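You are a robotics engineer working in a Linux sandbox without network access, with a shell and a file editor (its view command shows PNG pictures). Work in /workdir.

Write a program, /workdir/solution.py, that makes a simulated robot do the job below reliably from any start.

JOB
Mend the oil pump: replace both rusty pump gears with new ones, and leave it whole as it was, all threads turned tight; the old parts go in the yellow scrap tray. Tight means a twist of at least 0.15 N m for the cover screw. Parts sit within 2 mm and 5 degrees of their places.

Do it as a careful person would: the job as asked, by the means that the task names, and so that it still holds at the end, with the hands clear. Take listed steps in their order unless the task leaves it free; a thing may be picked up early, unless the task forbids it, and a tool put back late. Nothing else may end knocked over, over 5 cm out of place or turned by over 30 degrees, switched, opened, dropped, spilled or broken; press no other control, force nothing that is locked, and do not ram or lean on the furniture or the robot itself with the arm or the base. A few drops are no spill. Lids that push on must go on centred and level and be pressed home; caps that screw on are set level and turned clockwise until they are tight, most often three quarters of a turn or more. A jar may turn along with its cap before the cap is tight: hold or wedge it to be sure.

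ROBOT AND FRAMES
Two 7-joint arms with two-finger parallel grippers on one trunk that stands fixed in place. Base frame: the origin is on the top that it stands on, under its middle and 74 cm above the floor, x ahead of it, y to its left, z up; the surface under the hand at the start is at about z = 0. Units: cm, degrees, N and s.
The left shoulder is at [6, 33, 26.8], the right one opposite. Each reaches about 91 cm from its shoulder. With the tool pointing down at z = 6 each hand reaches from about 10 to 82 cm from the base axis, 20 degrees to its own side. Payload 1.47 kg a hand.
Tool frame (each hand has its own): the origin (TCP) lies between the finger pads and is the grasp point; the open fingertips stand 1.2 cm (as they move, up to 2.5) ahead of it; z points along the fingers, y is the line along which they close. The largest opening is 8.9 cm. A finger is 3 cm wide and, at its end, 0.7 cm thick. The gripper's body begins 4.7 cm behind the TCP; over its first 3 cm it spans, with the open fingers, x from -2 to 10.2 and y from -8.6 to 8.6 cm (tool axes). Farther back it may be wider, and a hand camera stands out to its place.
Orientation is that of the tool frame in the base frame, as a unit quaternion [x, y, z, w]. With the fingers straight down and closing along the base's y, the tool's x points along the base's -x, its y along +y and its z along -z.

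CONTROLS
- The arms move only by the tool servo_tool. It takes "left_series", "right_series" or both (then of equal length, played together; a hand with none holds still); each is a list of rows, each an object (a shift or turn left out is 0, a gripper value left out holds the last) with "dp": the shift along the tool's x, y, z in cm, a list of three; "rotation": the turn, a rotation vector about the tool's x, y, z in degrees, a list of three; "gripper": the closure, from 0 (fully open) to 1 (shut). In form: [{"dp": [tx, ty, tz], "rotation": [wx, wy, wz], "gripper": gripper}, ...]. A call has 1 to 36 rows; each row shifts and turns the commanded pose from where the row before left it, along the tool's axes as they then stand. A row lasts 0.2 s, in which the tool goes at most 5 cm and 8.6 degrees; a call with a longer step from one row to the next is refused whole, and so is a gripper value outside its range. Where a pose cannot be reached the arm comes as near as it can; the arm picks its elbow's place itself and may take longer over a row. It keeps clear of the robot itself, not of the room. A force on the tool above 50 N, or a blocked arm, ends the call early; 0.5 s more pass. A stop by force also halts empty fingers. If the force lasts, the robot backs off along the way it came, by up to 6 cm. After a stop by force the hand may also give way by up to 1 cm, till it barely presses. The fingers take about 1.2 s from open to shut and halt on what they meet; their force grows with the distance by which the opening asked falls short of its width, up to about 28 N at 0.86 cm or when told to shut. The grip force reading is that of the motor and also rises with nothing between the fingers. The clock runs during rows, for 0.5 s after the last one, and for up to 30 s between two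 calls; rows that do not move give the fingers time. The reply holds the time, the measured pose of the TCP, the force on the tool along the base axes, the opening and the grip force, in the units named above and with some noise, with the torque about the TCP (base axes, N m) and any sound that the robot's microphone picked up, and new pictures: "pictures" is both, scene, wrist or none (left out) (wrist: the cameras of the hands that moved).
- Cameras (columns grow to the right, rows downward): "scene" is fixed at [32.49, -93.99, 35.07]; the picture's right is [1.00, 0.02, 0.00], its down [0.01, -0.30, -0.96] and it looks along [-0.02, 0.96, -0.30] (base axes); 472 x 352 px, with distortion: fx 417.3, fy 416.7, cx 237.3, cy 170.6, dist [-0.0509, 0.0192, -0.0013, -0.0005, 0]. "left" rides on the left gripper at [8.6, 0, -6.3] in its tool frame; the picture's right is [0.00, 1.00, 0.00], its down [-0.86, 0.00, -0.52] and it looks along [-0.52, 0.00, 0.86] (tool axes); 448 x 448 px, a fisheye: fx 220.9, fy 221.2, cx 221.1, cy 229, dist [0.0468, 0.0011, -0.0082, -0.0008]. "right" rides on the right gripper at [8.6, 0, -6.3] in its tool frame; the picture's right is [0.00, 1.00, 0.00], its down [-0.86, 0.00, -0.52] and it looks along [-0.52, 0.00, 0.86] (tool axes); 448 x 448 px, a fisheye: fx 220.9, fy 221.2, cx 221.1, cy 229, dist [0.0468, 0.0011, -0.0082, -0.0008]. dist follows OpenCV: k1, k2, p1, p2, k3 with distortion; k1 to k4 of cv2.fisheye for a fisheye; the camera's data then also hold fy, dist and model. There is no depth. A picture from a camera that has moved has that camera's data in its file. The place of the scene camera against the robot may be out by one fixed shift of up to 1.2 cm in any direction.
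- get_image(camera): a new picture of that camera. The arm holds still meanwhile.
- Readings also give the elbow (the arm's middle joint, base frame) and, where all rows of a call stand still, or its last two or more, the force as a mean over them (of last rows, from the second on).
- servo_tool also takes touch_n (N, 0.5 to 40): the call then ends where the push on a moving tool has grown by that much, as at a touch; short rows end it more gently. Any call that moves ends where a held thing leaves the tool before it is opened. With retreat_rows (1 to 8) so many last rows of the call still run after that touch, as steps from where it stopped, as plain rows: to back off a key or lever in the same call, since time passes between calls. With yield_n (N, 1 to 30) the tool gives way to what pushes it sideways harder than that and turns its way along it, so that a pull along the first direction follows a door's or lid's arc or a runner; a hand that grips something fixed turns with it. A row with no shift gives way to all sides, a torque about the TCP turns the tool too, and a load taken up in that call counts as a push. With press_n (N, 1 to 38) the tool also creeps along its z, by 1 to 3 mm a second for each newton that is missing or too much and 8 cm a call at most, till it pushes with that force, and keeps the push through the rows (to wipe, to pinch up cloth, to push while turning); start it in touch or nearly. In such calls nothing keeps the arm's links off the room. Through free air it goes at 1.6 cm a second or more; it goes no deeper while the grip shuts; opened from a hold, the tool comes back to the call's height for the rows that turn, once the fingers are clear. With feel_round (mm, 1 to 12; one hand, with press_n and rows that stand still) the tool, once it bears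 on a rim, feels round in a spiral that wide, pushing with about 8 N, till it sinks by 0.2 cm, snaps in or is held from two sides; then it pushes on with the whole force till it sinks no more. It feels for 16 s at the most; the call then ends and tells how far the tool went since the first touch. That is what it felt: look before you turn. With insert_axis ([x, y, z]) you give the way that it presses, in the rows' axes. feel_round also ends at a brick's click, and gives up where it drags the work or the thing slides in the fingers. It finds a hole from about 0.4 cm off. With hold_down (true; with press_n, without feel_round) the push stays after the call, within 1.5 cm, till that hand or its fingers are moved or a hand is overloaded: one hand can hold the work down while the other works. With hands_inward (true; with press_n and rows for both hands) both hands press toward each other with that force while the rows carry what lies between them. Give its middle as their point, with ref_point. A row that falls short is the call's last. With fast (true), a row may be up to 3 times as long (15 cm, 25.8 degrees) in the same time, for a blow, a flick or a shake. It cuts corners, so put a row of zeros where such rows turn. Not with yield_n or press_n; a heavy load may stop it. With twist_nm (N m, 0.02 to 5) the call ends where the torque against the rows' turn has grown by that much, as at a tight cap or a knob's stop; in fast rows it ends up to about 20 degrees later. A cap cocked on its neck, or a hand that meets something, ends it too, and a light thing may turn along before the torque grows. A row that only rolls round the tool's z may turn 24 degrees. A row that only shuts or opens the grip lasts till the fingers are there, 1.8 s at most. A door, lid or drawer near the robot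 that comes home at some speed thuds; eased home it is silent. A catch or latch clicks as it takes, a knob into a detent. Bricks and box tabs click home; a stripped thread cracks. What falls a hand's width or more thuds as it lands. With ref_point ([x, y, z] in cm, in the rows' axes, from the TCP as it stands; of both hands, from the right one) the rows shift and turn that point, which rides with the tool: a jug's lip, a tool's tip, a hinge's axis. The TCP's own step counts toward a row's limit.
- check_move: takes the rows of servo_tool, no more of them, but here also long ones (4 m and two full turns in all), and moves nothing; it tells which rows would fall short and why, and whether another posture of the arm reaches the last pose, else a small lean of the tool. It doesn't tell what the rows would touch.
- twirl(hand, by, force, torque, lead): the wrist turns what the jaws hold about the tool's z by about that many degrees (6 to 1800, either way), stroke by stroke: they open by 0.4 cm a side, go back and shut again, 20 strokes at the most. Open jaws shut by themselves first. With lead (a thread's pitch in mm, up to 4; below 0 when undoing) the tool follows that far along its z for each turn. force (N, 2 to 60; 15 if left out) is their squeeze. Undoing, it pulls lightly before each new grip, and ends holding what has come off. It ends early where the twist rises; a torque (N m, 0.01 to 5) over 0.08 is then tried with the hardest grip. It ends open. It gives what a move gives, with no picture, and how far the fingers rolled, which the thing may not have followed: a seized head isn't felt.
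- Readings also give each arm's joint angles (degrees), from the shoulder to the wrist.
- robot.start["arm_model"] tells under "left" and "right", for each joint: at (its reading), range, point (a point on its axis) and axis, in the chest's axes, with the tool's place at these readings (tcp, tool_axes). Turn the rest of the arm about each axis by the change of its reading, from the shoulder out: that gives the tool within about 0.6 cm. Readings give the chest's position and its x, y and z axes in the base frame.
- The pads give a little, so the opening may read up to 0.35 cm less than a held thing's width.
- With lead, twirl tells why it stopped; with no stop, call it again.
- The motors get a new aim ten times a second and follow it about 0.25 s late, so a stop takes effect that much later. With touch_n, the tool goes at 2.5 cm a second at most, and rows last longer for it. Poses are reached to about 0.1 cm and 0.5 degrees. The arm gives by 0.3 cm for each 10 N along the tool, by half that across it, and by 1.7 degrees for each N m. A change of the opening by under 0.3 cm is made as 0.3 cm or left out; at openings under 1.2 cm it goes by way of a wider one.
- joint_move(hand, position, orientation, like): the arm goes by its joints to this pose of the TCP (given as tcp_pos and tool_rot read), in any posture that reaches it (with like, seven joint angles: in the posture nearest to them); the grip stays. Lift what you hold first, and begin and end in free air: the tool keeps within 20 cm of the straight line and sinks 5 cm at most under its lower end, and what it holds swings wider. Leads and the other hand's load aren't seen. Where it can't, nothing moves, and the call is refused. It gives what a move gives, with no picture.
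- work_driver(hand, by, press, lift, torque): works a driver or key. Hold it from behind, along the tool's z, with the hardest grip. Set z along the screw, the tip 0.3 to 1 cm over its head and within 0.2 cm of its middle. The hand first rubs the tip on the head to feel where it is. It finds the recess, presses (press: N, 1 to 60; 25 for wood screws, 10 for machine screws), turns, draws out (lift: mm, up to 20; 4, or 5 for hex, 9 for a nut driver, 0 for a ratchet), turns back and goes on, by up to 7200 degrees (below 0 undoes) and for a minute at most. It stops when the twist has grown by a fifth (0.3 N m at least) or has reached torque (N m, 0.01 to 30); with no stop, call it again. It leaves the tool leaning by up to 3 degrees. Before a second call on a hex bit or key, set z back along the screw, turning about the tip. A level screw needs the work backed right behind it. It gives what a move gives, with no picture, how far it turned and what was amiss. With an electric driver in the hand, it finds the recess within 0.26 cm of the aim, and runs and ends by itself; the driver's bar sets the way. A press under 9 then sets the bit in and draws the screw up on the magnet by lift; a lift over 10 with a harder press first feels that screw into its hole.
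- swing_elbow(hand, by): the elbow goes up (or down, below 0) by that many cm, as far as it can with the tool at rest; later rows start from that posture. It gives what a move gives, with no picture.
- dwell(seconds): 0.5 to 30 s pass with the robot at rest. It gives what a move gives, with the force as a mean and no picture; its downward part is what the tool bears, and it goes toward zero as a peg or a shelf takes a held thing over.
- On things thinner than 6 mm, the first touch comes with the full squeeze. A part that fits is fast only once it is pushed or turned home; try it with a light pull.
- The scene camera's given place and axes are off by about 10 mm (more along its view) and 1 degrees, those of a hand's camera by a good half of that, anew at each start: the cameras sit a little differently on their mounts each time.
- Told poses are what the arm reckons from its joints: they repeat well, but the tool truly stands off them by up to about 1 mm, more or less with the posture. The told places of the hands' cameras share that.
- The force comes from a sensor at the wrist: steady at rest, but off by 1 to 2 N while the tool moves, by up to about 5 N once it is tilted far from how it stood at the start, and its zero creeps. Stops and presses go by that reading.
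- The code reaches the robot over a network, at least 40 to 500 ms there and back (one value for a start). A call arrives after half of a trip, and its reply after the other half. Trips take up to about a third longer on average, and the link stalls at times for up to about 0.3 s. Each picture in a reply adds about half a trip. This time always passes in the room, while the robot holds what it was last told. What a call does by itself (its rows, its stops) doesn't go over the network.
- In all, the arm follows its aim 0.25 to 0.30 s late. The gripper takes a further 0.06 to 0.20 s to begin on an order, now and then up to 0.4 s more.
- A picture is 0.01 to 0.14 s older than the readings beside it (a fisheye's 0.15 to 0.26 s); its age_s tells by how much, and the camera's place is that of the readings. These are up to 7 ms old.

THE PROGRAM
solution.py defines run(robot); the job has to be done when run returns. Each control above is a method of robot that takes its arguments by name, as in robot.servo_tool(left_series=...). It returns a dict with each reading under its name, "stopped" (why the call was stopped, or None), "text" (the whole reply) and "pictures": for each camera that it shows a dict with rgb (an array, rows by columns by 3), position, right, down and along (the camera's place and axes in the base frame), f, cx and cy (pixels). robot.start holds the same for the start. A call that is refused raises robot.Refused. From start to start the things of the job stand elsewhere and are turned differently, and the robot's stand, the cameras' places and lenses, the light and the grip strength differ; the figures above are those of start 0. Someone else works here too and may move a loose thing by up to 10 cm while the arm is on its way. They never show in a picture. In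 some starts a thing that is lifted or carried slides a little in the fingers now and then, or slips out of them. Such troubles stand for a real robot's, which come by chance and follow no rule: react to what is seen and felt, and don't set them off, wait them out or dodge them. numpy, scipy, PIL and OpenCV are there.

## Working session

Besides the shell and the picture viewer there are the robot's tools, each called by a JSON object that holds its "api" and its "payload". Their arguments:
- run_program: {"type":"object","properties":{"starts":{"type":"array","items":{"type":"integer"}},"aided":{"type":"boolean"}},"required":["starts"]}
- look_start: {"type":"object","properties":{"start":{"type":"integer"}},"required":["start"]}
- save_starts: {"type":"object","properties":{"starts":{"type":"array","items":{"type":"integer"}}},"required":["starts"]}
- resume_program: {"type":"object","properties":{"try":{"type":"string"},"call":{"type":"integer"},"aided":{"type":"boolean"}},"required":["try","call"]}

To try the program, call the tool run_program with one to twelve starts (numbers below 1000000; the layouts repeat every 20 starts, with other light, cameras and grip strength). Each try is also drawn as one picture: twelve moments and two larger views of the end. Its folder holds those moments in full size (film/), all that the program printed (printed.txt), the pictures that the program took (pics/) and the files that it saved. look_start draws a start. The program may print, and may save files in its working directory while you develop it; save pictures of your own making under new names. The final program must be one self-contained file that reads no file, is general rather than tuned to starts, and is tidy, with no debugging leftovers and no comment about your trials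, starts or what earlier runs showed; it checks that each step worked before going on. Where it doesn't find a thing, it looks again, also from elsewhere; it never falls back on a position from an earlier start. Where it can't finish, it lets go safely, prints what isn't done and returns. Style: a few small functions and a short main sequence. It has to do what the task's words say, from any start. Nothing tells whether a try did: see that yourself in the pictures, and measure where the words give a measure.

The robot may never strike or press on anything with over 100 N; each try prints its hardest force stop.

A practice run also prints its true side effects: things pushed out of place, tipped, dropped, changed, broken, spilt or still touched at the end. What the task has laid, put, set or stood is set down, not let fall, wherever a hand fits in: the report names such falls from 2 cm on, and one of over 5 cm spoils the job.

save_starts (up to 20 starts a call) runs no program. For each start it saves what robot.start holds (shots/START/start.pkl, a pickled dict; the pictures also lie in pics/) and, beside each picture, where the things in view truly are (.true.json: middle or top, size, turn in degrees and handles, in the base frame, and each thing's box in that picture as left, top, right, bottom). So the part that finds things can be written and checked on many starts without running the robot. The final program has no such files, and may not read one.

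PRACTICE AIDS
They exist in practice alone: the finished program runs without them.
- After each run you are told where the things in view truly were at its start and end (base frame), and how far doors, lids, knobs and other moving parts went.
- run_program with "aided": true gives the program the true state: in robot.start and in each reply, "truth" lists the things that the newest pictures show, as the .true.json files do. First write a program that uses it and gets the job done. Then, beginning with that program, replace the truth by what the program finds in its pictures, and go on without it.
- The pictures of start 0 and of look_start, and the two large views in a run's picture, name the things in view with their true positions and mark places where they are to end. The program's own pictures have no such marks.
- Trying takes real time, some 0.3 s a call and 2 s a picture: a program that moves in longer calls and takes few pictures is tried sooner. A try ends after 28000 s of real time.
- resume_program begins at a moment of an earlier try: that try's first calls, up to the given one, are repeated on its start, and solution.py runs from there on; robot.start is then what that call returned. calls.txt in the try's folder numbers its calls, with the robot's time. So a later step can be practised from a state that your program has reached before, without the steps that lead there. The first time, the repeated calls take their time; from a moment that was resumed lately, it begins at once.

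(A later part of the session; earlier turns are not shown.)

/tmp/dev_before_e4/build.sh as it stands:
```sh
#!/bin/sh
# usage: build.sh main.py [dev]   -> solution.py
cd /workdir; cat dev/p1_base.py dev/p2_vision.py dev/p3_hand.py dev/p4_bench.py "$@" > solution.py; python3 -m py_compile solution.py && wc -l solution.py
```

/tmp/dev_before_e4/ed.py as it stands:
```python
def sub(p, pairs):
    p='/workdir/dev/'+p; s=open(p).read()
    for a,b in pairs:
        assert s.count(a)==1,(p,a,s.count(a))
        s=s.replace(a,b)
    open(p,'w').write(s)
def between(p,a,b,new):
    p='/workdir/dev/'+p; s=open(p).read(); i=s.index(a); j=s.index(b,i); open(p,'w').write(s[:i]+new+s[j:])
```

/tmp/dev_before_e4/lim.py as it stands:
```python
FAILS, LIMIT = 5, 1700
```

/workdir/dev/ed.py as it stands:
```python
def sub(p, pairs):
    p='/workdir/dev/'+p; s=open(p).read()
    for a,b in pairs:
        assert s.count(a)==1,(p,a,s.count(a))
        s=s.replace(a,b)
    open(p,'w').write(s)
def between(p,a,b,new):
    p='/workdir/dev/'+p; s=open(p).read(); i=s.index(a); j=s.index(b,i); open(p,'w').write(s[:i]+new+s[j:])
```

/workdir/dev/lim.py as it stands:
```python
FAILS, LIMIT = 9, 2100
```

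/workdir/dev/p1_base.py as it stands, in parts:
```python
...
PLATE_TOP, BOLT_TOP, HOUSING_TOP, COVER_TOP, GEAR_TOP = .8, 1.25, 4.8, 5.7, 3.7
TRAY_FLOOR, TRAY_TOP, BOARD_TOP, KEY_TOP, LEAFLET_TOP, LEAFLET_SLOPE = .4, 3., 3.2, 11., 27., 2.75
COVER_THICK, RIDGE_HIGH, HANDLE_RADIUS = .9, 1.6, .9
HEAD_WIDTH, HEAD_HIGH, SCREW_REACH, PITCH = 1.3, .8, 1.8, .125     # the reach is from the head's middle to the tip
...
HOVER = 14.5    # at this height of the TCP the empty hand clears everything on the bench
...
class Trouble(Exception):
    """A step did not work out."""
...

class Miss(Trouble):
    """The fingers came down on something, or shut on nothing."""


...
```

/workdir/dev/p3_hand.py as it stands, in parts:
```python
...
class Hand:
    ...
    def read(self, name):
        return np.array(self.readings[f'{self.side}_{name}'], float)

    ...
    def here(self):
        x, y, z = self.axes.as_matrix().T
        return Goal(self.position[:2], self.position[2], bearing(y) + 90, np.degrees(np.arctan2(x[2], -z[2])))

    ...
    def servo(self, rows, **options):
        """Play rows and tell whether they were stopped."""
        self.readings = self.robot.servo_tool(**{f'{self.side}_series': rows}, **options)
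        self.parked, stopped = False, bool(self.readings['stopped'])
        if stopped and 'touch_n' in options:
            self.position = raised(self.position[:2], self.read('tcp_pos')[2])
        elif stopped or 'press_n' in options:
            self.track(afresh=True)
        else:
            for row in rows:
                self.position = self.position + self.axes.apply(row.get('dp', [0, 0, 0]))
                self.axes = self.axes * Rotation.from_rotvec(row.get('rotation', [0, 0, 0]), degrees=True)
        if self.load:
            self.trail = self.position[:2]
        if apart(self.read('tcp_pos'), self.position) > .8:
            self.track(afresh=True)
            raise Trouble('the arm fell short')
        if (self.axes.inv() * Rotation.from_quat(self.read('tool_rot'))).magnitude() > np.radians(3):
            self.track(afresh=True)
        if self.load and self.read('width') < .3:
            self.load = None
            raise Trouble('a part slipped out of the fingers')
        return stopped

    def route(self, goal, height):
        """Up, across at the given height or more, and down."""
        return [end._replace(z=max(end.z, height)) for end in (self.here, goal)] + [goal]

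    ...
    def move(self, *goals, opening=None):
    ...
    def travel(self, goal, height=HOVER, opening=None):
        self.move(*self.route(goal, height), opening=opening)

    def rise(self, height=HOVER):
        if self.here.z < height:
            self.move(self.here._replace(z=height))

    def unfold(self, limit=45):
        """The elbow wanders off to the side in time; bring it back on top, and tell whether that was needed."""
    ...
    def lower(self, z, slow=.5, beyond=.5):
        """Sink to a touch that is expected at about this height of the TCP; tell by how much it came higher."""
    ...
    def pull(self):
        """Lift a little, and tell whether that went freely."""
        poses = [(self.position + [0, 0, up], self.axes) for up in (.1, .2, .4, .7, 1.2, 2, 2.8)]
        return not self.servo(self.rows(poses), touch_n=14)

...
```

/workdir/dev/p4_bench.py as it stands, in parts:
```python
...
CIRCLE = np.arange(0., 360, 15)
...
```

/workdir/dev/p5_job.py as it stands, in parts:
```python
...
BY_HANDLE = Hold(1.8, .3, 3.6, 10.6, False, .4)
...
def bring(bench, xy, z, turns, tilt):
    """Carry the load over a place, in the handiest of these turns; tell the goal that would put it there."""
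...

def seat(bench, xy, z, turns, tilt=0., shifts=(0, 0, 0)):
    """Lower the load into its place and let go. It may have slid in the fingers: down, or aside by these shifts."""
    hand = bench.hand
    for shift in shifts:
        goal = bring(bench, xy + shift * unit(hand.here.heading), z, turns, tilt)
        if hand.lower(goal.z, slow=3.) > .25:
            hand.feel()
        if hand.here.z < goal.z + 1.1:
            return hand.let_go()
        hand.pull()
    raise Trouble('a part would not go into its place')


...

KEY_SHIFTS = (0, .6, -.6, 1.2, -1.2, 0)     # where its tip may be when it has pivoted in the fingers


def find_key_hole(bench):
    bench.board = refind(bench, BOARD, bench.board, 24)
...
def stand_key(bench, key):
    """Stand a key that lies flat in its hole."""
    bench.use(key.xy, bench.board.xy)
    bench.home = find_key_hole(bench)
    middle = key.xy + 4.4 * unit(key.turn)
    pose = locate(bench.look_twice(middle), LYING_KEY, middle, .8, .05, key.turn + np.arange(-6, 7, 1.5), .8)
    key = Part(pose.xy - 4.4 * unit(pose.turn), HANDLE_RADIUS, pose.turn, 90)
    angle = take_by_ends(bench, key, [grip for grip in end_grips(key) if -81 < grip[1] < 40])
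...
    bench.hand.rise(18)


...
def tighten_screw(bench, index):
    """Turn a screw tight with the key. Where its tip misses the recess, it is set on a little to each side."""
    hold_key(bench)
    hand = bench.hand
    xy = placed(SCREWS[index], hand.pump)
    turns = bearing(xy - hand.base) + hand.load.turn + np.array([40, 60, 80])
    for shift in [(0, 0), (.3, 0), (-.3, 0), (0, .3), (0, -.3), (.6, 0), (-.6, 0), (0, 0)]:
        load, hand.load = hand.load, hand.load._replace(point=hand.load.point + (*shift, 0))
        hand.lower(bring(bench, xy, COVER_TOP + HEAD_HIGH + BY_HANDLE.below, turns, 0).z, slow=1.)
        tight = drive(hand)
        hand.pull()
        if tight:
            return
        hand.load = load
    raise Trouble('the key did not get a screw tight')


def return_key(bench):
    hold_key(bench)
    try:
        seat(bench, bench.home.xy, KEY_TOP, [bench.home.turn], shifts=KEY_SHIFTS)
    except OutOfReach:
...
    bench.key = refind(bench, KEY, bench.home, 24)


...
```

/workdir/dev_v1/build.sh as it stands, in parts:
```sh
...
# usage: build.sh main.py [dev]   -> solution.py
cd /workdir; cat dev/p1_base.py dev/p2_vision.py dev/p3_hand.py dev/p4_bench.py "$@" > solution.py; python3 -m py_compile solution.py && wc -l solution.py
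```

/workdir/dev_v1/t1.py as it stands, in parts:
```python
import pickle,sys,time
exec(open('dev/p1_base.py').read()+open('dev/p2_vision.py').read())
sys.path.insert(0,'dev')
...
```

```bash
cd /workdir && W=230 dev/lg 046_start222 "pic" 0 45
```

```text
#2 pic left new gear[27.2, 26.2, 3.7]y-143 new gear[27.2, 29.8, 3.7]y-128 cover[27.2, 27.9, 6.1]y-91 cover screw[23.7, 31.1, 5.4]y113 cover screw[30.7, 24.9, 5.4]y120 rusty gear[22.8, -2.3, 3.0]y-138 rusty gear[19.5, -8.6, 
#2 > return_key 
#2 > hold_key 
#2 > seat [25.34 47.91] 11.00 [28.69]
#5 l 32 t3 [25.37,47.92,15.90] h118.9 w 1.80 F [-0.30,0.40,0.80] Tz -0.02 STOP3 the force on the t
#6 l 2 {'press_n': 6, 'feel_round': 5, 'insert_axis': [-0.0027389261743364125, -0.0007053354052739037, 0.9999960003846905]} [25.70,47.61,13.07] h118.9 w 1.80 F [-0.30,0.10,0.70] Tz -0.03 the left tool went since the first t
#7 l 7 t14 [25.69,47.60,15.90] h118.9 w 1.80 F [0.20,0.40,-0.70] Tz -0.03 
#10 l 32 t3 [25.15,48.50,15.87] h118.9 w 1.80 F [0.00,0.40,0.10] Tz -0.01 STOP3 the force on the t
#11 l 2 {'press_n': 6, 'feel_round': 5, 'insert_axis': [0.0005091687000122857, 0.000861024158055631, 0.999999499692192]} [24.65,48.80,15.82] h118.9 w 1.80 F [-0.50,-1.50,5.30] Tz -0.02 the left tool went since the first tou
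#12 l 7 t14 [24.56,48.78,18.38] h118.8 w 1.80 F [0.00,0.50,-0.40] Tz -0.03 
#15 l 32 t3 [25.57,47.52,15.82] h118.3 w 1.80 F [-0.10,0.00,0.50] Tz -0.01 STOP3 the force on the t
#16 l 2 {'press_n': 6, 'feel_round': 5, 'insert_axis': [2.4674671930803403e-19, -6.145952324543932e-17, 1.0]} [25.67,47.56,13.01] h118.2 w 1.80 F [-0.30,0.30,0.90] Tz -0.02 the left tool went since the first touch: [0.02, 0
#17 l 7 t14 [25.63,47.51,15.83] h118.2 w 1.80 F [-0.10,0.40,-0.40] Tz -0.03 
#20 l 32 t3 [24.79,49.03,15.80] h118.7 w 1.80 F [-0.10,0.00,0.60] Tz -0.02 STOP3 the force on the t
#21 l 2 {'press_n': 6, 'feel_round': 5, 'insert_axis': [0.0010200949514208918, 0.001720636713473119, 0.9999979994057941]} [25.18,49.57,15.73] h118.7 w 1.80 F [-1.60,0.50,5.00] Tz -0.03 the left tool went since the first tou
#22 l 7 t14 [25.13,49.40,18.33] h118.7 w 1.80 F [0.10,0.30,-0.50] Tz -0.02 
#25 l 32 t3 [25.86,46.80,15.74] h118.7 w 1.80 F [-0.30,-0.10,1.00] Tz -0.01 STOP3 the force on the t
#26 l 2 {'press_n': 6, 'feel_round': 5, 'insert_axis': [0.0036010338121647643, 0.0001904934298544499, 0.9999934981127312]} [26.19,47.30,15.70] h118.8 w 1.80 F [-2.30,0.80,6.50] Tz -0.02 the left tool went since the first to
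#27 l 7 t14 [26.15,47.23,18.22] h118.7 w 1.80 F [-0.20,0.20,-0.40] Tz -0.02 
#30 l 32 t3 [25.34,47.76,15.67] h118.8 w 1.80 F [-0.10,-0.20,1.20] Tz -0.02 STOP3 the force on the t
#31 l 2 {'press_n': 6, 'feel_round': 5, 'insert_axis': [0.0022300095021584062, -0.00015819303025770253, 0.9999975010131704]} [25.61,47.75,12.87] h118.7 w 1.80 F [-0.60,-0.30,1.60] Tz -0.02 the left tool went since the first
#32 l 7 t14 [25.58,47.71,15.71] h118.8 w 1.80 F [0.00,0.00,-0.40] Tz -0.03 
#32 ! seat Trouble('a part would not go into its place')
#32 ! return_key Trouble('a part would not go into its place')
#32 > free_hand 
#32 > return_key 
#32 > hold_key 
#32 > seat [25.34 47.91] 11.00 [28.69]
#35 l 32 t3 [25.47,47.87,15.63] h118.7 w 1.80 F [-0.20,0.10,0.90] Tz -0.02 STOP3 the force on the t
#36 l 2 {'press_n': 6, 'feel_round': 5, 'insert_axis': [-0.0020718112928040902, 0.0023881965658186463, 0.9999950020450753]} [25.62,47.53,12.84] h118.8 w 1.80 F [-0.50,0.00,0.70] Tz -0.02 the left tool went since the first t
#37 l 7 t14 [25.60,47.52,15.67] h118.8 w 1.80 F [0.30,0.20,-0.20] Tz -0.02 
#40 l 32 t3 [25.05,48.46,15.66] h118.8 w 1.80 F [0.10,-0.30,1.20] Tz -0.01 STOP3 the force on the t
#41 l 2 {'press_n': 6, 'feel_round': 5, 'insert_axis': [0.000860366915134432, -0.0005092801301972913, 0.9999995002011356]} [24.61,48.76,15.61] h118.7 w 1.80 F [-0.50,-1.90,7.10] Tz -0.01 the left tool went since the first t
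#42 l 7 t14 [24.46,48.74,18.18] h118.8 w 1.80 F [0.40,0.00,-0.30] Tz -0.03 
#44 l 2 [25.54,47.36,19.42] h118.8 w 0.00 F [0.10,0.10,0.40] Tz -0.03 STOP2 the held thing lef
#44 ! seat Trouble('a part slipped out of the fingers')
#44 ! return_key Trouble('a part slipped out of the fingers')
#45 > return_key 
#45 > hold_key 
#45 > find_key 
#45 > find make_out_key the key
#49 pic left gear board[21.4, 45.8, 1.6]y-62 red hex key[34.6, 46.2, 0.9]y96T90
#69 = carve list6 red arr(71, 71, 2) arr(71, 71) -> P([38.44 46.98],1.14,95.21,None)
#89 = carve list5 red arr(71, 71, 2) arr(71, 71) -> P([38.94 47.16],0.02,96.33,None)
#89 < find P([38.94 47.16],0.90,186.33,94.50)
#89 > stand_key P([38.94 47.16],0.90,186.33,94.50)
```

```bash
cd /workdir && grep -h -B1 "> drive" runs/04[0-4]_*/log.txt runs/037_*/log.txt | grep "= lower" | awk '{print $NF}' | sort -n | tr '\n' ' '; echo; cat > /tmp/f.py <<'E'
exec(open('/workdir/dev/ed.py').read())
sub('p5_job.py', [
("""def seat(bench, xy, z, turns, tilt=0., shifts=(0, 0, 0)):
    \"\"\"Lower the load into its place and let go. It may have slid in the fingers: down, or aside by these shifts.\"\"\"
""", """def seat(bench, xy, z, turns, tilt=0., sag=1.1, shifts=(0, 0, 0)):
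    \"\"\"Lower the load into its place and let go. It may have slid in the fingers: down by sag, aside by shifts.\"\"\"
"""),
("goal.z + 1.1:", "goal.z + sag:"),
("""KEY_SHIFTS = (0, .6, -.6, 1.2, -1.2, 0)     # where its tip may be when it has pivoted in the fingers


""", """def seat_key(bench, z, turns, tilt=0.):
    seat(bench, bench.home.xy, z, turns, tilt, sag=2.4, shifts=(0, .6, -.6, 0))


"""),
("seat(bench, bench.home.xy, KEY_TOP - HANDLE_RADIUS, CIRCLE, -angle, KEY_SHIFTS)", "seat_key(bench, KEY_TOP - HANDLE_RADIUS, CIRCLE, -angle)"),
("seat(bench, bench.home.xy, KEY_TOP, [bench.home.turn], shifts=KEY_SHIFTS)", "seat_key(bench, KEY_TOP, [bench.home.turn])"),
("seat(bench, bench.home.xy, KEY_TOP, [bench.home.turn + 180], shifts=KEY_SHIFTS)", "seat_key(bench, KEY_TOP, [bench.home.turn + 180])"),
("""        hand.lower(bring(bench, xy, COVER_TOP + HEAD_HIGH + BY_HANDLE.below, turns, 0).z, slow=1.)
""", """        if hand.lower(bring(bench, xy, COVER_TOP + HEAD_HIGH + BY_HANDLE.below, turns, 0).z, slow=1.) > 1:
            hand.pull()
            raise Trouble('the key has slid down in the fingers')
"""),
])
E
python3 /tmp/f.py
```

```text
-0.50 -0.47 -0.47 -0.46 -0.46 -0.45 -0.45 -0.43 -0.43 -0.43 -0.42 -0.41 -0.21 -0.16 -0.15 -0.15 -0.14 -0.14 -0.14 -0.13 -0.13 -0.13 -0.13 -0.12 -0.12 -0.12 -0.12 -0.12 -0.12 -0.12 -0.12 -0.11 -0.11 -0.11 -0.10 -0.10 -0.10 -0.10 -0.10 -0.10 -0.10 -0.10 -0.10 -0.10 -0.10 -0.09 -0.09 -0.09 -0.09 -0.09 -0.09 -0.09 -0.09 -0.09 -0.08 -0.08 -0.08 -0.08 -0.08 -0.07 -0.06 -0.06 -0.06 -0.05 -0.05 -0.05 -0.05 -0.04 -0.04 -0.03 -0.02 -0.02 -0.02 -0.01 -0.01 -0.01 -0.01 0.00 0.01 0.01 0.02 0.02 0.02 0.02 0.02 0.03 0.03 0.03 0.03 0.04 0.04 0.04 0.04 0.04 0.04 0.04 0.05 0.05 0.05 0.08 0.26 0.34 0.36 0.37 0.44 0.45 0.45 0.45 0.51 0.56 0.80 0.80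 
```

```bash
cd /workdir && echo "FAILS, LIMIT = 6, 2000" > dev/lim.py && dev/build.sh dev/p5_job.py dev/lim.py dev/tail.py && cat dev/ends.py
```

```text
1614 solution.py
import re, sys, glob
for d in sorted(glob.glob(f'/workdir/runs/{sys.argv[1]}_*')):
    t = open(d + '/log.txt').read()
    items = re.findall(r'(new gear|rusty gear|red hex key|gear board|cover screw|cover)\[([^\]]*)\]y(-?\d+)(T[\d.]+)?', t)
    g = lambda n: [f"[{p}]{y}{T}" for k, p, y, T in items if k == n]
    ng = [x for x in g('new gear') if ', 3.7]' in x]
    print(d[-7:], 'gears', ng[-2:], 'key', g('red hex key')[0], g('red hex key')[-1], 'board', g('gear board')[0], g('gear board')[-1])
```

{"api": "run_program", "payload": {"starts": [215,216,217,222,209,211,0,2,9,16,56,81], "aided": true}}

```text
start 215: the program ran to its end; ended at 808 s after 406 calls; force stops 0; side effects: none; picture: runs/047_start215/film.png
truly, at the start (base frame, cm): new pump gear middle [10.8, -10.0, 2.6], turned -142.0 degrees; new pump gear middle [21.2, 18.0, 2.6], turned 161.0 degrees; pump cover middle [22.2, -17.0, 6.1], turned -90.0 degrees; cover screw middle [18.7, -13.9, 5.4], turned -90.0 degrees; cover screw middle [25.7, -20.1, 5.4], turned -90.0 degrees; yellow scrap tray top [27.9, -40.5, 0.4], turned -101.0 degrees; red hex key middle [41.2, -6.2, 5.7], turned -82.0 degrees; yellow scrap tray middle [27.9, -40.5, 1.5], turned -101.0 degrees; leaflet middle [57.5, -14.4, 13.3], turned -93.0 degrees; gear board middle [37.1, -6.7, 1.6], turned -82.0 degrees
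truly, at the end (base frame, cm): new pump gear middle [22.2, -18.8, 3.7], turned -180.0 degrees; new pump gear middle [22.2, -15.2, 3.7], turned 125.0 degrees; pump cover middle [22.2, -17.0, 6.1], turned -90.0 degrees; cover screw middle [18.7, -13.9, 5.4], turned 125.0 degrees; cover screw middle [25.7, -20.1, 5.4], turned 128.0 degrees; rusty pump gear middle [28.6, -37.0, 3.0], turned -151.0 degrees; rusty pump gear middle [27.2, -43.9, 3.0], turned -113.0 degrees; yellow scrap tray top [27.9, -40.5, 0.4], turned -101.0 degrees; gudgeon pin middle [22.7, -107.0, 3.8], turned -90.0 degrees; pin board middle [25.5, -107.0, 2.4], turned -90.0 degrees; connecting rod middle [31.0, -118.0, 8.0], turned -90.0 degrees
t 807.8 calls 406

start 216: the program ran to its end; ended at 1203 s after 741 calls; force stops 0; side effects: none; picture: runs/047_start216/film.png
truly, at the start (base frame, cm): new pump gear middle [18.6, 0.8, 2.6], turned 12.0 degrees; new pump gear middle [35.3, -7.3, 2.2], turned 154.0 degrees; pump cover middle [27.2, -17.0, 6.1], turned -90.0 degrees; cover screw middle [23.7, -13.9, 5.4], turned -90.0 degrees; cover screw middle [30.7, -20.1, 5.4], turned -90.0 degrees; yellow scrap tray top [27.6, -36.0, 0.4], turned -87.0 degrees; red hex key middle [43.4, -1.1, 5.7], turned -117.0 degrees; gear board middle [39.7, 0.8, 1.6], turned -117.0 degrees; yellow scrap tray middle [27.6, -36.0, 1.5], turned -87.0 degrees; leaflet middle [64.6, -14.5, 13.3], turned -91.0 degrees
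truly, at the end (base frame, cm): new pump gear middle [27.2, -15.2, 3.7], turned -54.0 degrees; new pump gear middle [27.2, -18.8, 3.7], turned 144.0 degrees; pump cover middle [27.2, -16.9, 6.1], turned -90.0 degrees; cover screw middle [23.7, -13.9, 5.4], turned 123.0 degrees; cover screw middle [30.7, -20.1, 5.4], turned 126.0 degrees; rusty pump gear middle [27.5, -32.6, 3.0], turned -123.0 degrees; rusty pump gear middle [27.7, -39.6, 3.0], turned -117.0 degrees; gudgeon pin middle [27.7, -107.0, 3.8], turned -90.0 degrees; pin board middle [30.5, -107.0, 2.4], turned -90.0 degrees
fit_gear: the fingers did not get hold of a part
fit_gear: a part slipped out of the fingers
fit_gear: a part slipped out of the fingers
t 1203.3 calls 741

start 217: the program ran to its end; ended at 512 s after 295 calls; force stops 0; side effects: none; picture: runs/047_start217/film.png
truly, at the start (base frame, cm): new pump gear middle [17.4, 18.6, 2.6], turned 122.0 degrees; new pump gear middle [20.0, 32.4, 2.6], turned -124.0 degrees; pump cover middle [27.2, 8.0, 6.1], turned -90.0 degrees; cover screw middle [23.7, 11.1, 5.4], turned -90.0 degrees; cover screw middle [30.7, 4.9, 5.4], turned -90.0 degrees; yellow scrap tray top [29.9, -22.0, 0.4], turned -69.0 degrees; red hex key middle [42.4, 27.0, 5.7], turned -85.0 degrees; gear board middle [38.2, 26.6, 1.6], turned -85.0 degrees; leaflet middle [62.0, -0.8, 13.3], turned -90.0 degrees; yellow scrap tray middle [29.9, -22.0, 1.5], turned -69.0 degrees
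truly, at the end (base frame, cm): new pump gear middle [17.4, 18.6, 2.6], turned 122.0 degrees; new pump gear middle [42.1, -7.0, 2.6], turned -174.0 degrees; pump cover middle [42.1, 8.1, 1.3], turned -105.0 degrees; cover screw middle [39.5, 12.0, 1.1], turned 134.0 degrees; cover screw middle [44.7, 4.2, 1.1], turned 135.0 degrees; rusty pump gear middle [28.4, -18.7, 2.5], turned 178.0 degrees; rusty pump gear middle [31.1, -25.5, 3.0], turned -117.0 degrees; yellow scrap tray top [29.9, -22.0, 0.4], turned -70.0 degrees; leaflet middle [62.0, -0.8, 13.3], turned -90.0 degrees; yellow scrap tray middle [29.9, -22.0, 1.5], turned -70.0 degrees; red hex key middle [42.4, 27.0, 5.7], turned -85.0 degrees; connecting rod middle [36.0, -93.0, 8.0], turned -90.0 degrees; gear board middle [38.2, 26.6, 1.6], turned -85.0 degrees; gudgeon pin middle [27.7, -82.0, 3.8], turned -90.0 degrees; new piston middle [24.0, -95.5, 2.4], turned -66.0 degrees; rod rack middle [36.0, -93.0, 5.1], turned -90.0 degrees
scrap_gear: a part slipped out of the fingers
fit_gear: the arm fell short
fit_gear: the arm fell short
fit_gear: the arm fell short
fit_gear: the arm fell short
fit_gear: the arm fell short
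fit_gear: the arm fell short
LIMIT in 
t 512.1 calls 295

start 222: the program ran to its end; ended at 1027 s after 449 calls; force stops 0; side effects: none; picture: runs/047_start222/film.png
truly, at the start (base frame, cm): new pump gear middle [18.6, 29.2, 2.6], turned -151.0 degrees; new pump gear middle [27.5, 18.7, 2.6], turned -151.0 degrees; pump cover middle [27.2, 28.0, 6.1], turned -90.0 degrees; cover screw middle [23.7, 31.1, 5.4], turned -90.0 degrees; cover screw middle [30.7, 24.9, 5.4], turned -90.0 degrees; yellow scrap tray top [20.9, -5.4, 0.4], turned -118.0 degrees; leaflet middle [50.0, 35.6, 13.3], turned -93.0 degrees; red hex key middle [25.3, 47.9, 5.7], turned -62.0 degrees; gear board middle [21.6, 46.0, 1.6], turned -62.0 degrees; yellow scrap tray middle [20.9, -5.4, 1.5], turned -118.0 degrees
truly, at the end (base frame, cm): pump cover middle [27.2, 27.9, 6.1], turned -89.0 degrees; cover screw middle [23.7, 31.1, 5.4], turned 125.0 degrees; cover screw middle [30.7, 24.9, 5.4], turned 121.0 degrees; rusty pump gear middle [22.8, -2.2, 3.0], turned -153.0 degrees; rusty pump gear middle [19.5, -8.5, 3.0], turned -133.0 degrees; yellow scrap tray top [20.9, -5.4, 0.4], turned -118.0 degrees; connecting rod middle [36.0, -73.0, 8.0], turned -90.0 degrees; new piston middle [24.0, -75.5, 2.4], turned -66.0 degrees; rod rack middle [36.0, -73.0, 5.1], turned -90.0 degrees
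tighten_screw: the key has slid down in the fingers
t 1026.4 calls 449

start 209: the program ran to its end; ended at 948 s after 489 calls; force stops 0; side effects: none; picture: runs/047_start209/film.png
truly, at the start (base frame, cm): new pump gear middle [35.6, 17.4, 2.1], turned -53.0 degrees; new pump gear middle [26.5, 42.8, 2.6], turned 31.0 degrees; pump cover middle [27.2, 8.0, 6.1], turned -90.0 degrees; cover screw middle [23.7, 11.1, 5.4], turned -90.0 degrees; cover screw middle [30.7, 4.9, 5.4], turned -90.0 degrees; yellow scrap tray top [21.9, -21.3, 0.4], turned -120.0 degrees; red hex key middle [39.2, 26.7, 5.7], turned -101.0 degrees; gear board middle [35.1, 27.5, 1.6], turned -101.0 degrees; leaflet middle [64.5, 2.6, 13.3], turned -92.0 degrees; yellow scrap tray middle [21.9, -21.3, 1.5], turned -120.0 degrees
truly, at the end (base frame, cm): pump cover middle [27.2, 7.9, 6.1], turned -90.0 degrees; cover screw middle [23.7, 11.1, 5.4], turned 121.0 degrees; cover screw middle [30.7, 4.9, 5.4], turned 121.0 degrees; rusty pump gear middle [23.6, -18.2, 3.0], turned -108.0 degrees; rusty pump gear middle [20.0, -24.3, 3.0], turned -102.0 degrees; yellow scrap tray top [21.9, -21.3, 0.4], turned -120.0 degrees; connecting rod middle [36.0, -93.0, 8.0], turned -90.0 degrees; gudgeon pin middle [27.7, -82.0, 3.8], turned -90.0 degrees; new piston middle [24.0, -95.5, 2.4], turned -66.0 degrees; rod rack middle [36.0, -93.0, 5.1], turned -90.0 degrees; pin board middle [30.5, -82.0, 2.4], turned -90.0 degrees
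t 948.4 calls 489

start 211: the program ran to its end; ended at 1132 s after 668 calls; force stops 0; side effects: none; picture: runs/047_start211/film.png
truly, at the start (base frame, cm): new pump gear middle [26.2, 4.9, 2.2], turned -29.0 degrees; new pump gear middle [33.5, -12.3, 2.6], turned 78.0 degrees; pump cover middle [22.2, -12.0, 6.1], turned -90.0 degrees; cover screw middle [18.7, -8.9, 5.4], turned -90.0 degrees; cover screw middle [25.7, -15.1, 5.4], turned -90.0 degrees; yellow scrap tray top [31.6, -40.9, 0.4], turned -70.0 degrees; yellow scrap tray middle [31.6, -40.9, 1.5], turned -70.0 degrees; red hex key middle [25.4, 14.2, 5.7], turned -78.0 degrees; leaflet middle [52.8, -24.5, 13.3], turned -92.0 degrees; gear board middle [21.3, 13.3, 1.6], turned -78.0 degrees
truly, at the end (base frame, cm): new pump gear middle [22.2, -13.8, 3.7], turned -35.0 degrees; new pump gear middle [22.2, -10.1, 3.7], turned 54.0 degrees; pump cover middle [22.2, -12.0, 6.1], turned -90.0 degrees; cover screw middle [18.7, -8.9, 5.4], turned 120.0 degrees; cover screw middle [25.7, -15.1, 5.4], turned 105.0 degrees; rusty pump gear middle [30.4, -37.6, 3.0], turned -151.0 degrees; rusty pump gear middle [33.1, -44.1, 2.5], turned -158.0 degrees; gudgeon pin middle [22.7, -102.0, 3.8], turned -90.0 degrees; connecting rod middle [31.0, -113.0, 8.0], turned -90.0 degrees; pin board middle [25.5, -102.0, 2.4], turned -90.0 degrees
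scrap_gear: a part slipped out of the fingers
fit_gear: the fingers did not get hold of a part
fit_gear: a part slipped out of the fingers
t 1131.9 calls 668

start 0: the program ran to its end; ended at 1106 s after 446 calls; force stops 0; side effects: none; picture: runs/047_start0/film.png
truly, at the start (base frame, cm): new pump gear middle [19.2, 23.3, 2.6], turned 179.0 degrees; new pump gear middle [19.8, -0.7, 2.6], turned 132.0 degrees; pump cover middle [27.2, -12.0, 6.1], turned -90.0 degrees; cover screw middle [23.7, -8.9, 5.4], turned -90.0 degrees; cover screw middle [30.7, -15.1, 5.4], turned -90.0 degrees; yellow scrap tray top [28.1, -35.9, 0.4], turned -52.0 degrees; leaflet middle [58.1, -21.6, 13.3], turned -71.0 degrees; red hex key middle [24.7, 15.6, 5.7], turned -63.0 degrees; yellow scrap tray middle [28.1, -35.9, 1.5], turned -52.0 degrees; gear board middle [21.0, 13.7, 1.6], turned -63.0 degrees
truly, at the end (base frame, cm): pump cover middle [27.2, -12.0, 6.1], turned -90.0 degrees; cover screw middle [23.7, -8.9, 5.4], turned 130.0 degrees; cover screw middle [30.7, -15.1, 5.4], turned 135.0 degrees; rusty pump gear middle [26.1, -33.0, 3.0], turned -139.0 degrees; rusty pump gear middle [30.2, -38.6, 3.0], turned -132.0 degrees; yellow scrap tray top [28.1, -35.9, 0.4], turned -52.0 degrees; gudgeon pin middle [27.7, -102.0, 3.8], turned -90.0 degrees; pin board middle [30.5, -102.0, 2.4], turned -90.0 degrees; connecting rod middle [36.0, -113.0, 8.0], turned -90.0 degrees
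scrap_gear: a part slipped out of the fingers
t 1106.2 calls 446

start 2: the program ran to its end; ended at 945 s after 457 calls; force stops 0; side effects: none; picture: runs/047_start2/film.png
truly, at the start (base frame, cm): new pump gear middle [18.6, 29.2, 2.6], turned -150.0 degrees; new pump gear middle [27.5, 18.7, 2.6], turned -151.0 degrees; pump cover middle [27.2, 28.0, 6.1], turned -90.0 degrees; cover screw middle [23.7, 31.1, 5.4], turned -90.0 degrees; cover screw middle [30.7, 24.9, 5.4], turned -90.0 degrees; yellow scrap tray top [20.9, -5.4, 0.4], turned -118.0 degrees; red hex key middle [25.2, 48.0, 5.7], turned -62.0 degrees; leaflet middle [50.0, 35.6, 13.3], turned -93.0 degrees; gear board middle [21.5, 46.0, 1.6], turned -62.0 degrees; yellow scrap tray middle [20.9, -5.4, 1.5], turned -118.0 degrees
truly, at the end (base frame, cm): pump cover middle [27.2, 28.0, 6.1], turned -89.0 degrees; cover screw middle [23.7, 31.1, 5.4], turned 121.0 degrees; cover screw middle [30.7, 24.9, 5.4], turned 118.0 degrees; rusty pump gear middle [22.9, -2.3, 3.0], turned -153.0 degrees; rusty pump gear middle [19.4, -8.6, 3.0], turned -132.0 degrees; yellow scrap tray top [20.9, -5.4, 0.4], turned -118.0 degrees; connecting rod middle [36.0, -73.0, 8.0], turned -90.0 degrees; new piston middle [24.0, -75.5, 2.4], turned -66.0 degrees; rod rack middle [36.0, -73.0, 5.1], turned -90.0 degrees
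fit_gear: a part slipped out of the fingers
t 945.4 calls 457

start 9: the program ran to its end; ended at 955 s after 491 calls; force stops 0; side effects: none; picture: runs/047_start9/film.png
truly, at the start (base frame, cm): new pump gear middle [35.6, 17.4, 2.1], turned -53.0 degrees; new pump gear middle [26.5, 42.8, 2.6], turned 31.0 degrees; pump cover middle [27.2, 8.0, 6.1], turned -90.0 degrees; cover screw middle [23.7, 11.1, 5.4], turned -90.0 degrees; cover screw middle [30.7, 4.9, 5.4], turned -90.0 degrees; yellow scrap tray top [21.9, -21.3, 0.4], turned -120.0 degrees; leaflet middle [64.5, 2.6, 13.3], turned -92.0 degrees; red hex key middle [39.2, 26.7, 5.7], turned -101.0 degrees; gear board middle [35.1, 27.5, 1.6], turned -101.0 degrees
truly, at the end (base frame, cm): pump cover middle [27.2, 8.0, 6.1], turned -90.0 degrees; cover screw middle [23.7, 11.1, 5.4], turned 124.0 degrees; cover screw middle [30.7, 4.9, 5.4], turned 127.0 degrees; rusty pump gear middle [23.6, -18.2, 3.0], turned -108.0 degrees; rusty pump gear middle [20.0, -24.3, 3.0], turned -102.0 degrees; yellow scrap tray top [21.9, -21.3, 0.4], turned -120.0 degrees; connecting rod middle [36.0, -93.0, 8.0], turned -90.0 degrees; gudgeon pin middle [27.7, -82.0, 3.8], turned -90.0 degrees; new piston middle [24.0, -95.5, 2.4], turned -66.0 degrees; rod rack middle [36.0, -93.0, 5.1], turned -90.0 degrees; pin board middle [30.5, -82.0, 2.4], turned -90.0 degrees
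t 955.1 calls 491

start 16: the program ran to its end; ended at 824 s after 413 calls; force stops 0; side effects: none; picture: runs/047_start16/film.png
truly, at the start (base frame, cm): new pump gear middle [18.6, 0.8, 2.6], turned 12.0 degrees; new pump gear middle [35.3, -7.3, 2.2], turned 154.0 degrees; pump cover middle [27.2, -17.0, 6.1], turned -90.0 degrees; cover screw middle [23.7, -13.9, 5.4], turned -90.0 degrees; cover screw middle [30.7, -20.1, 5.4], turned -90.0 degrees; yellow scrap tray top [27.6, -36.0, 0.4], turned -87.0 degrees; red hex key middle [43.4, -1.1, 5.7], turned -117.0 degrees; gear board middle [39.7, 0.8, 1.6], turned -117.0 degrees; leaflet middle [64.6, -14.5, 13.3], turned -91.0 degrees; yellow scrap tray middle [27.6, -36.0, 1.5], turned -87.0 degrees
truly, at the end (base frame, cm): new pump gear middle [27.2, -15.2, 3.7], turned -19.0 degrees; new pump gear middle [27.2, -18.8, 3.7], turned 107.0 degrees; pump cover middle [27.2, -17.1, 6.1], turned -91.0 degrees; cover screw middle [23.7, -13.9, 5.4], turned 137.0 degrees; cover screw middle [30.7, -20.1, 5.4], turned 125.0 degrees; rusty pump gear middle [27.5, -32.5, 3.0], turned -124.0 degrees; gudgeon pin middle [27.7, -107.0, 3.8], turned -90.0 degrees
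t 824.1 calls 413

start 56: the program ran to its end; ended at 918 s after 417 calls; force stops 0; side effects: none; picture: runs/047_start56/film.png
truly, at the start (base frame, cm): new pump gear middle [18.6, 0.8, 2.6], turned 12.0 degrees; new pump gear middle [35.3, -7.3, 2.2], turned 154.0 degrees; pump cover middle [27.2, -17.0, 6.1], turned -90.0 degrees; cover screw middle [23.7, -13.9, 5.4], turned -90.0 degrees; cover screw middle [30.7, -20.1, 5.4], turned -90.0 degrees; yellow scrap tray top [27.6, -36.0, 0.4], turned -87.0 degrees; red hex key middle [43.4, -1.1, 5.7], turned -117.0 degrees; gear board middle [39.7, 0.8, 1.6], turned -117.0 degrees; leaflet middle [64.6, -14.5, 13.3], turned -91.0 degrees; yellow scrap tray middle [27.6, -36.0, 1.5], turned -87.0 degrees
truly, at the end (base frame, cm): new pump gear middle [27.2, -15.2, 3.7], turned -20.0 degrees; new pump gear middle [27.2, -18.8, 3.7], turned 146.0 degrees; pump cover middle [27.2, -16.9, 6.1], turned -90.0 degrees; cover screw middle [23.7, -13.9, 5.4], turned 122.0 degrees; cover screw middle [30.7, -20.1, 5.4], turned 125.0 degrees; rusty pump gear middle [27.5, -32.6, 3.0], turned -124.0 degrees; rusty pump gear middle [27.6, -39.6, 3.0], turned -117.0 degrees; yellow scrap tray top [27.6, -36.0, 0.4], turned -87.0 degrees; gudgeon pin middle [27.7, -107.0, 3.8], turned -90.0 degrees; pin board middle [30.5, -107.0, 2.4], turned -90.0 degrees
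t 917.8 calls 417

start 81: the program ran to its end; ended at 1057 s after 431 calls; force stops 0; side effects: none; picture: runs/047_start81/film.png
truly, at the start (base frame, cm): new pump gear middle [10.4, 17.2, 2.6], turned 26.0 degrees; new pump gear middle [35.3, 12.9, 2.6], turned -86.0 degrees; pump cover middle [22.2, 13.0, 6.1], turned -90.0 degrees; cover screw middle [18.7, 16.1, 5.4], turned -90.0 degrees; cover screw middle [25.7, 9.9, 5.4], turned -90.0 degrees; yellow scrap tray top [24.5, -14.5, 0.4], turned -98.0 degrees; leaflet middle [59.3, 16.2, 13.3], turned -87.0 degrees; red hex key middle [43.1, 31.1, 5.7], turned -93.0 degrees; gear board middle [38.9, 31.3, 1.6], turned -93.0 degrees; yellow scrap tray middle [24.5, -14.5, 1.5], turned -98.0 degrees
truly, at the end (base frame, cm): pump cover middle [22.2, 13.0, 6.1], turned -89.0 degrees; cover screw middle [18.7, 16.1, 5.4], turned 121.0 degrees; cover screw middle [25.7, 9.9, 5.4], turned 108.0 degrees; rusty pump gear middle [25.1, -11.0, 3.0], turned -107.0 degrees; rusty pump gear middle [24.1, -18.0, 3.0], turned -88.0 degrees; yellow scrap tray top [24.5, -14.5, 0.4], turned -98.0 degrees; connecting rod middle [31.0, -88.0, 8.0], turned -90.0 degrees; new piston middle [19.0, -90.5, 2.4], turned -66.0 degrees; gudgeon pin middle [22.7, -77.0, 3.8], turned -90.0 degrees; rod rack middle [31.0, -88.0, 5.1], turned -90.0 degrees; pin board middle [25.5, -77.0, 2.4], turned -90.0 degrees
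t 1057.3 calls 431
```

```bash
cd /workdir; grep -m1 -B22 -A40 "fell short" runs/047_start217/log.txt | grep -v "= locate\|pic " | cut -c8-230
```

```text
#265   < find_gear P([20.   32.45],3.70,20.28,0)
#265   > shift_gear  P([20.   32.45],3.70,20.28,0)
#265    = free_spot  12.00 -> [42.  -7.5]
#266      servo l 3  [22.51,37.22,25.04] h239.9 w 8.88 F [0.00,0.10,-0.10] Tz 0.00 J7 -80.40 Q [ 53 -88 -31 155 -34 110] 
#267      joint l 0 {'hand': 'left', 'position': [np.float64(38.89501125193373), np.float64(41.59757144402727), 36], 'orientation': [np.float64(0.9918418046591975), np.float64(0.1274748388129449), np.float64(7.8055826662048
#268    = choose  list24 8.88 0.50 -> G([37.05 -2.55],20,315.00,0.00)
#269      servo l 11  [36.86,-2.59,20.04] h-45.0 w 8.88 F [0.90,-0.70,-0.30] Tz 0.00 J7 5.20 Q [ 15   2  34 119  -2  59] 
#271    = free_spot  12.00 -> [42. -7.]
#271    = free_spot  12.00 -> [42. -7.]
#272    = choose  [G([20.1  32.44],6.61,-2.26,-12),G([20.09 32.39],6.61,-32.26,-12),G([20.09 32.5 ],6.61,27.74,-12)] 3.20 0.30 -> G([20.1  32.44],6.61,-2.26,-12)
#272    > take  BY_STUB_ASLANT P([20.   32.45],3.70,20.28,0) G([20.1  32.44],6.61,-2.26,-12)
#273       servo l 10  [20.11,32.50,14.48] h-2.5 w 3.19 F [0.10,0.00,-0.50] Tz 0.00 J7 -5.50 Q [ -4 -60   7 172   5  80] 
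#274       servo l 9 {'touch_n': 3} [20.10,32.50,6.59] h-2.4 w 3.19 F [0.10,-0.20,-0.20] Tz 0.01 J7 48.10 Q [ 54 -89 -71 176 -62  98] 
#274     = lower l 6.61 slow=0.50 beyond=0.00 -> -0.00
#275       servo l 1  [20.11,32.48,6.59] h-2.4 w 1.20 F [0.20,-0.80,-0.20] Tz 0.01 J7 48.10 Q [ 54 -89 -71 176 -62  98] 
#276       servo l 7 {'touch_n': 14} [20.11,32.55,9.44] h-2.4 w 1.20 F [0.00,-0.40,-2.10] Tz 0.00 J7 49.10 Q [ 56 -90 -63 173 -54 102] 
#276    < take None
#276    > set_down  [42. -7.] 3.70
#277     = choose  list24 2.30 -> G([42.07 -7.09],6.59,307.37,-12)
#278       servo l 26  [42.05,-6.89,14.11] h-52.9 w 1.20 F [0.10,-0.20,-2.10] Tz 0.01 J7 32.30 Q [175 -71 -90  89 -64 101] 
#279       servo l 25 {'touch_n': 3} [42.04,-6.86,14.16] h-52.9 w 1.20 F [0.00,-0.30,-2.30] Tz 0.00 J7 32.30 Q [175 -71 -89  89 -64 101] left hand out of reach, approached as far as the arm can: row 1 (row 1: joint 1 at its
#279     ! lower Trouble('the arm fell short')
#279    ! set_down Trouble('the arm fell short')
#279   ! shift_gear Trouble('the arm fell short')
#279  ! insert_gear Trouble('the arm fell short')
#279 ! fit_gear Trouble('the arm fell short')
#279 > free_hand 
#279  = free_spot  -> [42. -7.]
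#279  > set_down  [42. -7.] 1.00
#280   = choose  list24 2.30 -> G([42.05 -7.07],3.89,307.37,-11.60)
#281     servo l 1  [42.18,-6.90,14.22] h-52.2 w 1.20 F [0.10,-0.10,-2.50] Tz 0.02 J7 32.50 Q [176 -71 -90  88 -64 101] 
#282     servo l 31 {'touch_n': 3} [42.22,-7.00,6.57] h-52.3 w 1.20 F [-0.30,0.00,-2.30] Tz 0.01 J7 33.50 Q [175 -76 -95  92 -70  94] stopped in row 23 (left hand): the force on the tool changed by as much as was asked; the
#282   = lower l 3.89 slow=12 beyond=1.00 -> 2.68
#283     servo l 1  [42.22,-7.01,6.58] h-52.3 w 2.32 F [-0.20,-0.10,-0.60] Tz 0.01 J7 33.50 Q [175 -76 -95  92 -70  94] 
#284     servo l 2  [42.20,-6.90,14.40] h-52.2 w 2.32 F [0.10,-0.30,-0.70] Tz 0.00 J7 31.80 Q [175 -68 -92  89 -62  99] 
#284  < set_down P([42. -7.],1.00,330.00,0)
#285    servo l 1  [42.20,-6.91,14.45] h-52.2 w 3.39 F [0.10,-0.40,-0.40] Tz 0.01 J7 31.80 Q [175 -68 -92  89 -62  99] 
#286    servo l 1  [42.20,-6.91,14.45] h-52.2 w 3.39 F [0.10,-0.30,-0.40] Tz 0.01 J7 31.80 Q [175 -68 -92  89 -62  99] 
#286 < free_hand None
#286 > fit_gear  0
#286  > seated_gear  0 steel
#286   = use  [27.24  8.07] -> l
#287     servo l 3  [42.31,-6.88,14.67] h-52.2 w 3.39 F [0.00,-0.60,-0.40] Tz 0.00 J7 31.00 Q [175 -66 -93  89 -60  98] left hand out of reach, approached as far as the arm can: row 1 (row 1: joint 1 at its end (1 is at the
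#287   ! choose Trouble('the arm fell short')
#287  ! seated_gear Trouble('the arm fell short')
#287 ! fit_gear Trouble('the arm fell short')
#287 > free_hand 
#288    servo l 1  [42.30,-6.88,14.67] h-51.8 w 4.51 F [0.00,-0.60,-0.50] Tz 0.00 J7 31.50 Q [175 -66 -93  89 -60  98] 
#288 < free_hand None
#288 > fit_gear  0
#288  > seated_gear  0 steel
#288   = use  [27.24  8.07] -> l
#289     servo l 3  [42.39,-6.78,16.00] h-51.8 w 4.51 F [0.00,-0.20,-0.40] Tz -0.01 J7 31.00 Q [175 -65 -92  88 -59  99] left hand out of reach, approached as far as the arm can: row 1 (row 1: joint 1 at its end (1 is at th
#289   ! choose Trouble('the arm fell short')
#289  ! seated_gear Trouble('the arm fell short')
#289 ! fit_gear Trouble('the arm fell short')
#289 > free_hand 
#290    servo l 1  [42.39,-6.78,15.99] h-51.8 w 5.60 F [0.00,-0.30,-0.50] Tz -0.01 J7 31.00 Q [175 -65 -92  88 -59  99] 
#290 < free_hand None
#290 > fit_gear  0
#290  > seated_gear  0 steel
#290   = use  [27.24  8.07] -> l
```

```bash
cd /workdir && cat > /tmp/f.py <<'E'
exec(open('/workdir/dev/ed.py').read())
sub('p1_base.py', [('''class Miss(Trouble):''', '''class FellShort(Trouble):
    """The arm did not get to where it was sent."""


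class Miss(Trouble):''')])
sub('p3_hand.py', [("raise Trouble('the arm fell short')", "raise FellShort('the arm fell short')"),
('''        self.move(*self.route(goal, height), opening=opening)

    def rise(self, height=HOVER):
        if self.here.z < height:
            self.move(self.here._replace(z=height))
''', '''        with suppress(FellShort):
            return self.move(*self.route(goal, height), opening=opening)
        self.rise(height)
        self.unfold()
        self.move(*self.route(goal, height), opening=opening)

    def rise(self, height=HOVER):
        """With a joint at its end the arm gets up only bit by bit."""
        for _ in range(12):
            with suppress(FellShort):
                if self.here.z < height:
                    self.move(self.here._replace(z=height))
                return
''')])
E
python3 /tmp/f.py; W=700 dev/sum 047; for d in runs/047_*; do echo -n "$d "; grep "work_ " $d/log.txt | wc -l; done | tr '\n' ' '
```

```text
== 047_start0
125 ! scrap_gear ('a part slipped out of the fingers')|272 > shift_gear |349 F([12. -9.94],0.90,45.23,0)|

== 047_start16
253 > shift_gear |321 F([ 42.06 -17.01],0.90,-14.72,0)|

== 047_start2
192 > shift_gear |266 ! fit_gear ('a part slipped out of the fingers')|276 > fetch_stray|302 > snatch BY_TEETH|363 F([33.73 8.48],0.90,-29.71,0)|

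== 047_start209
288 > shift_gear |334 > shift_gear |399 F([42.05 7.96],0.90,-14.62,0)|

== 047_start211
159 ! scrap_gear ('a part slipped out of the fingers')|201 F([ 31.82 -25.79],2.34,46.76,None)|201 > snatch BY_TEETH|241 ! fit_gear Miss('the fingers did not get hold of a part'|251 > fetch_stray|309 > shift_gear |320 ! fit_gear ('a part slipped out of the fingers')|330 > fetch_stray|380 > snatch BY_TEETH|422 > shift_gear |505 > shift_gear |575 F([36.06 0.36],0.90,17.30,0)|

== 047_start215
207 > shift_gear |315 F([ 37.03 -23.48],0.90,-14.57,0)|

== 047_start216
188 ! fit_gear Miss('the fingers did not get hold of a part'|198 > fetch_stray|250 > shift_gear |261 ! fit_gear ('a part slipped out of the fingers')|271 > fetch_stray|329 > shift_gear |358 ! fit_gear ('a part slipped out of the fingers')|368 > fetch_stray|450 > shift_gear |498 > shift_gear |583 > shift_gear |651 F([ 42. -16.99],0.90,-15.23,0)|

== 047_start217
127 ! scrap_gear ('a part slipped out of the fingers')|168 F([29.08 -9.58],2.36,106.85,None)|168 > snatch BY_TEETH|265 > shift_gear |279 ! fit_gear ('the arm fell short')|287 ! fit_gear ('the arm fell short')|289 ! fit_gear ('the arm fell short')|291 ! fit_gear ('the arm fell short')|293 ! fit_gear ('the arm fell short')|295 ! fit_gear ('the arm fell short')|

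== 047_start222
226 > shift_gear |320 F([33.59 8.07],0.90,-29.16,0)|395 ! tighten_screw ('the key has slid down in the fingers')|

== 047_start56
245 > shift_gear |324 F([ 42.01 -17.05],0.90,-15.07,0)|

== 047_start81
255 > shift_gear |323 F([35.94 0.96],0.90,0.08,0)|

== 047_start9
288 > shift_gear |334 > shift_gear |400 F([42.1 8.05],0.90,-14.62,0)|

runs/047_start0 2 runs/047_start16 2 runs/047_start2 2 runs/047_start209 2 runs/047_start211 2 runs/047_start215 2 runs/047_start216 2 runs/047_start217 0 runs/047_start222 2 runs/047_start56 2 runs/047_start81 4 runs/047_start9 2 
```

```bash
cd /workdir && dev/build.sh dev/p5_job.py dev/lim.py dev/tail.py
```

```text
1626 solution.py
```

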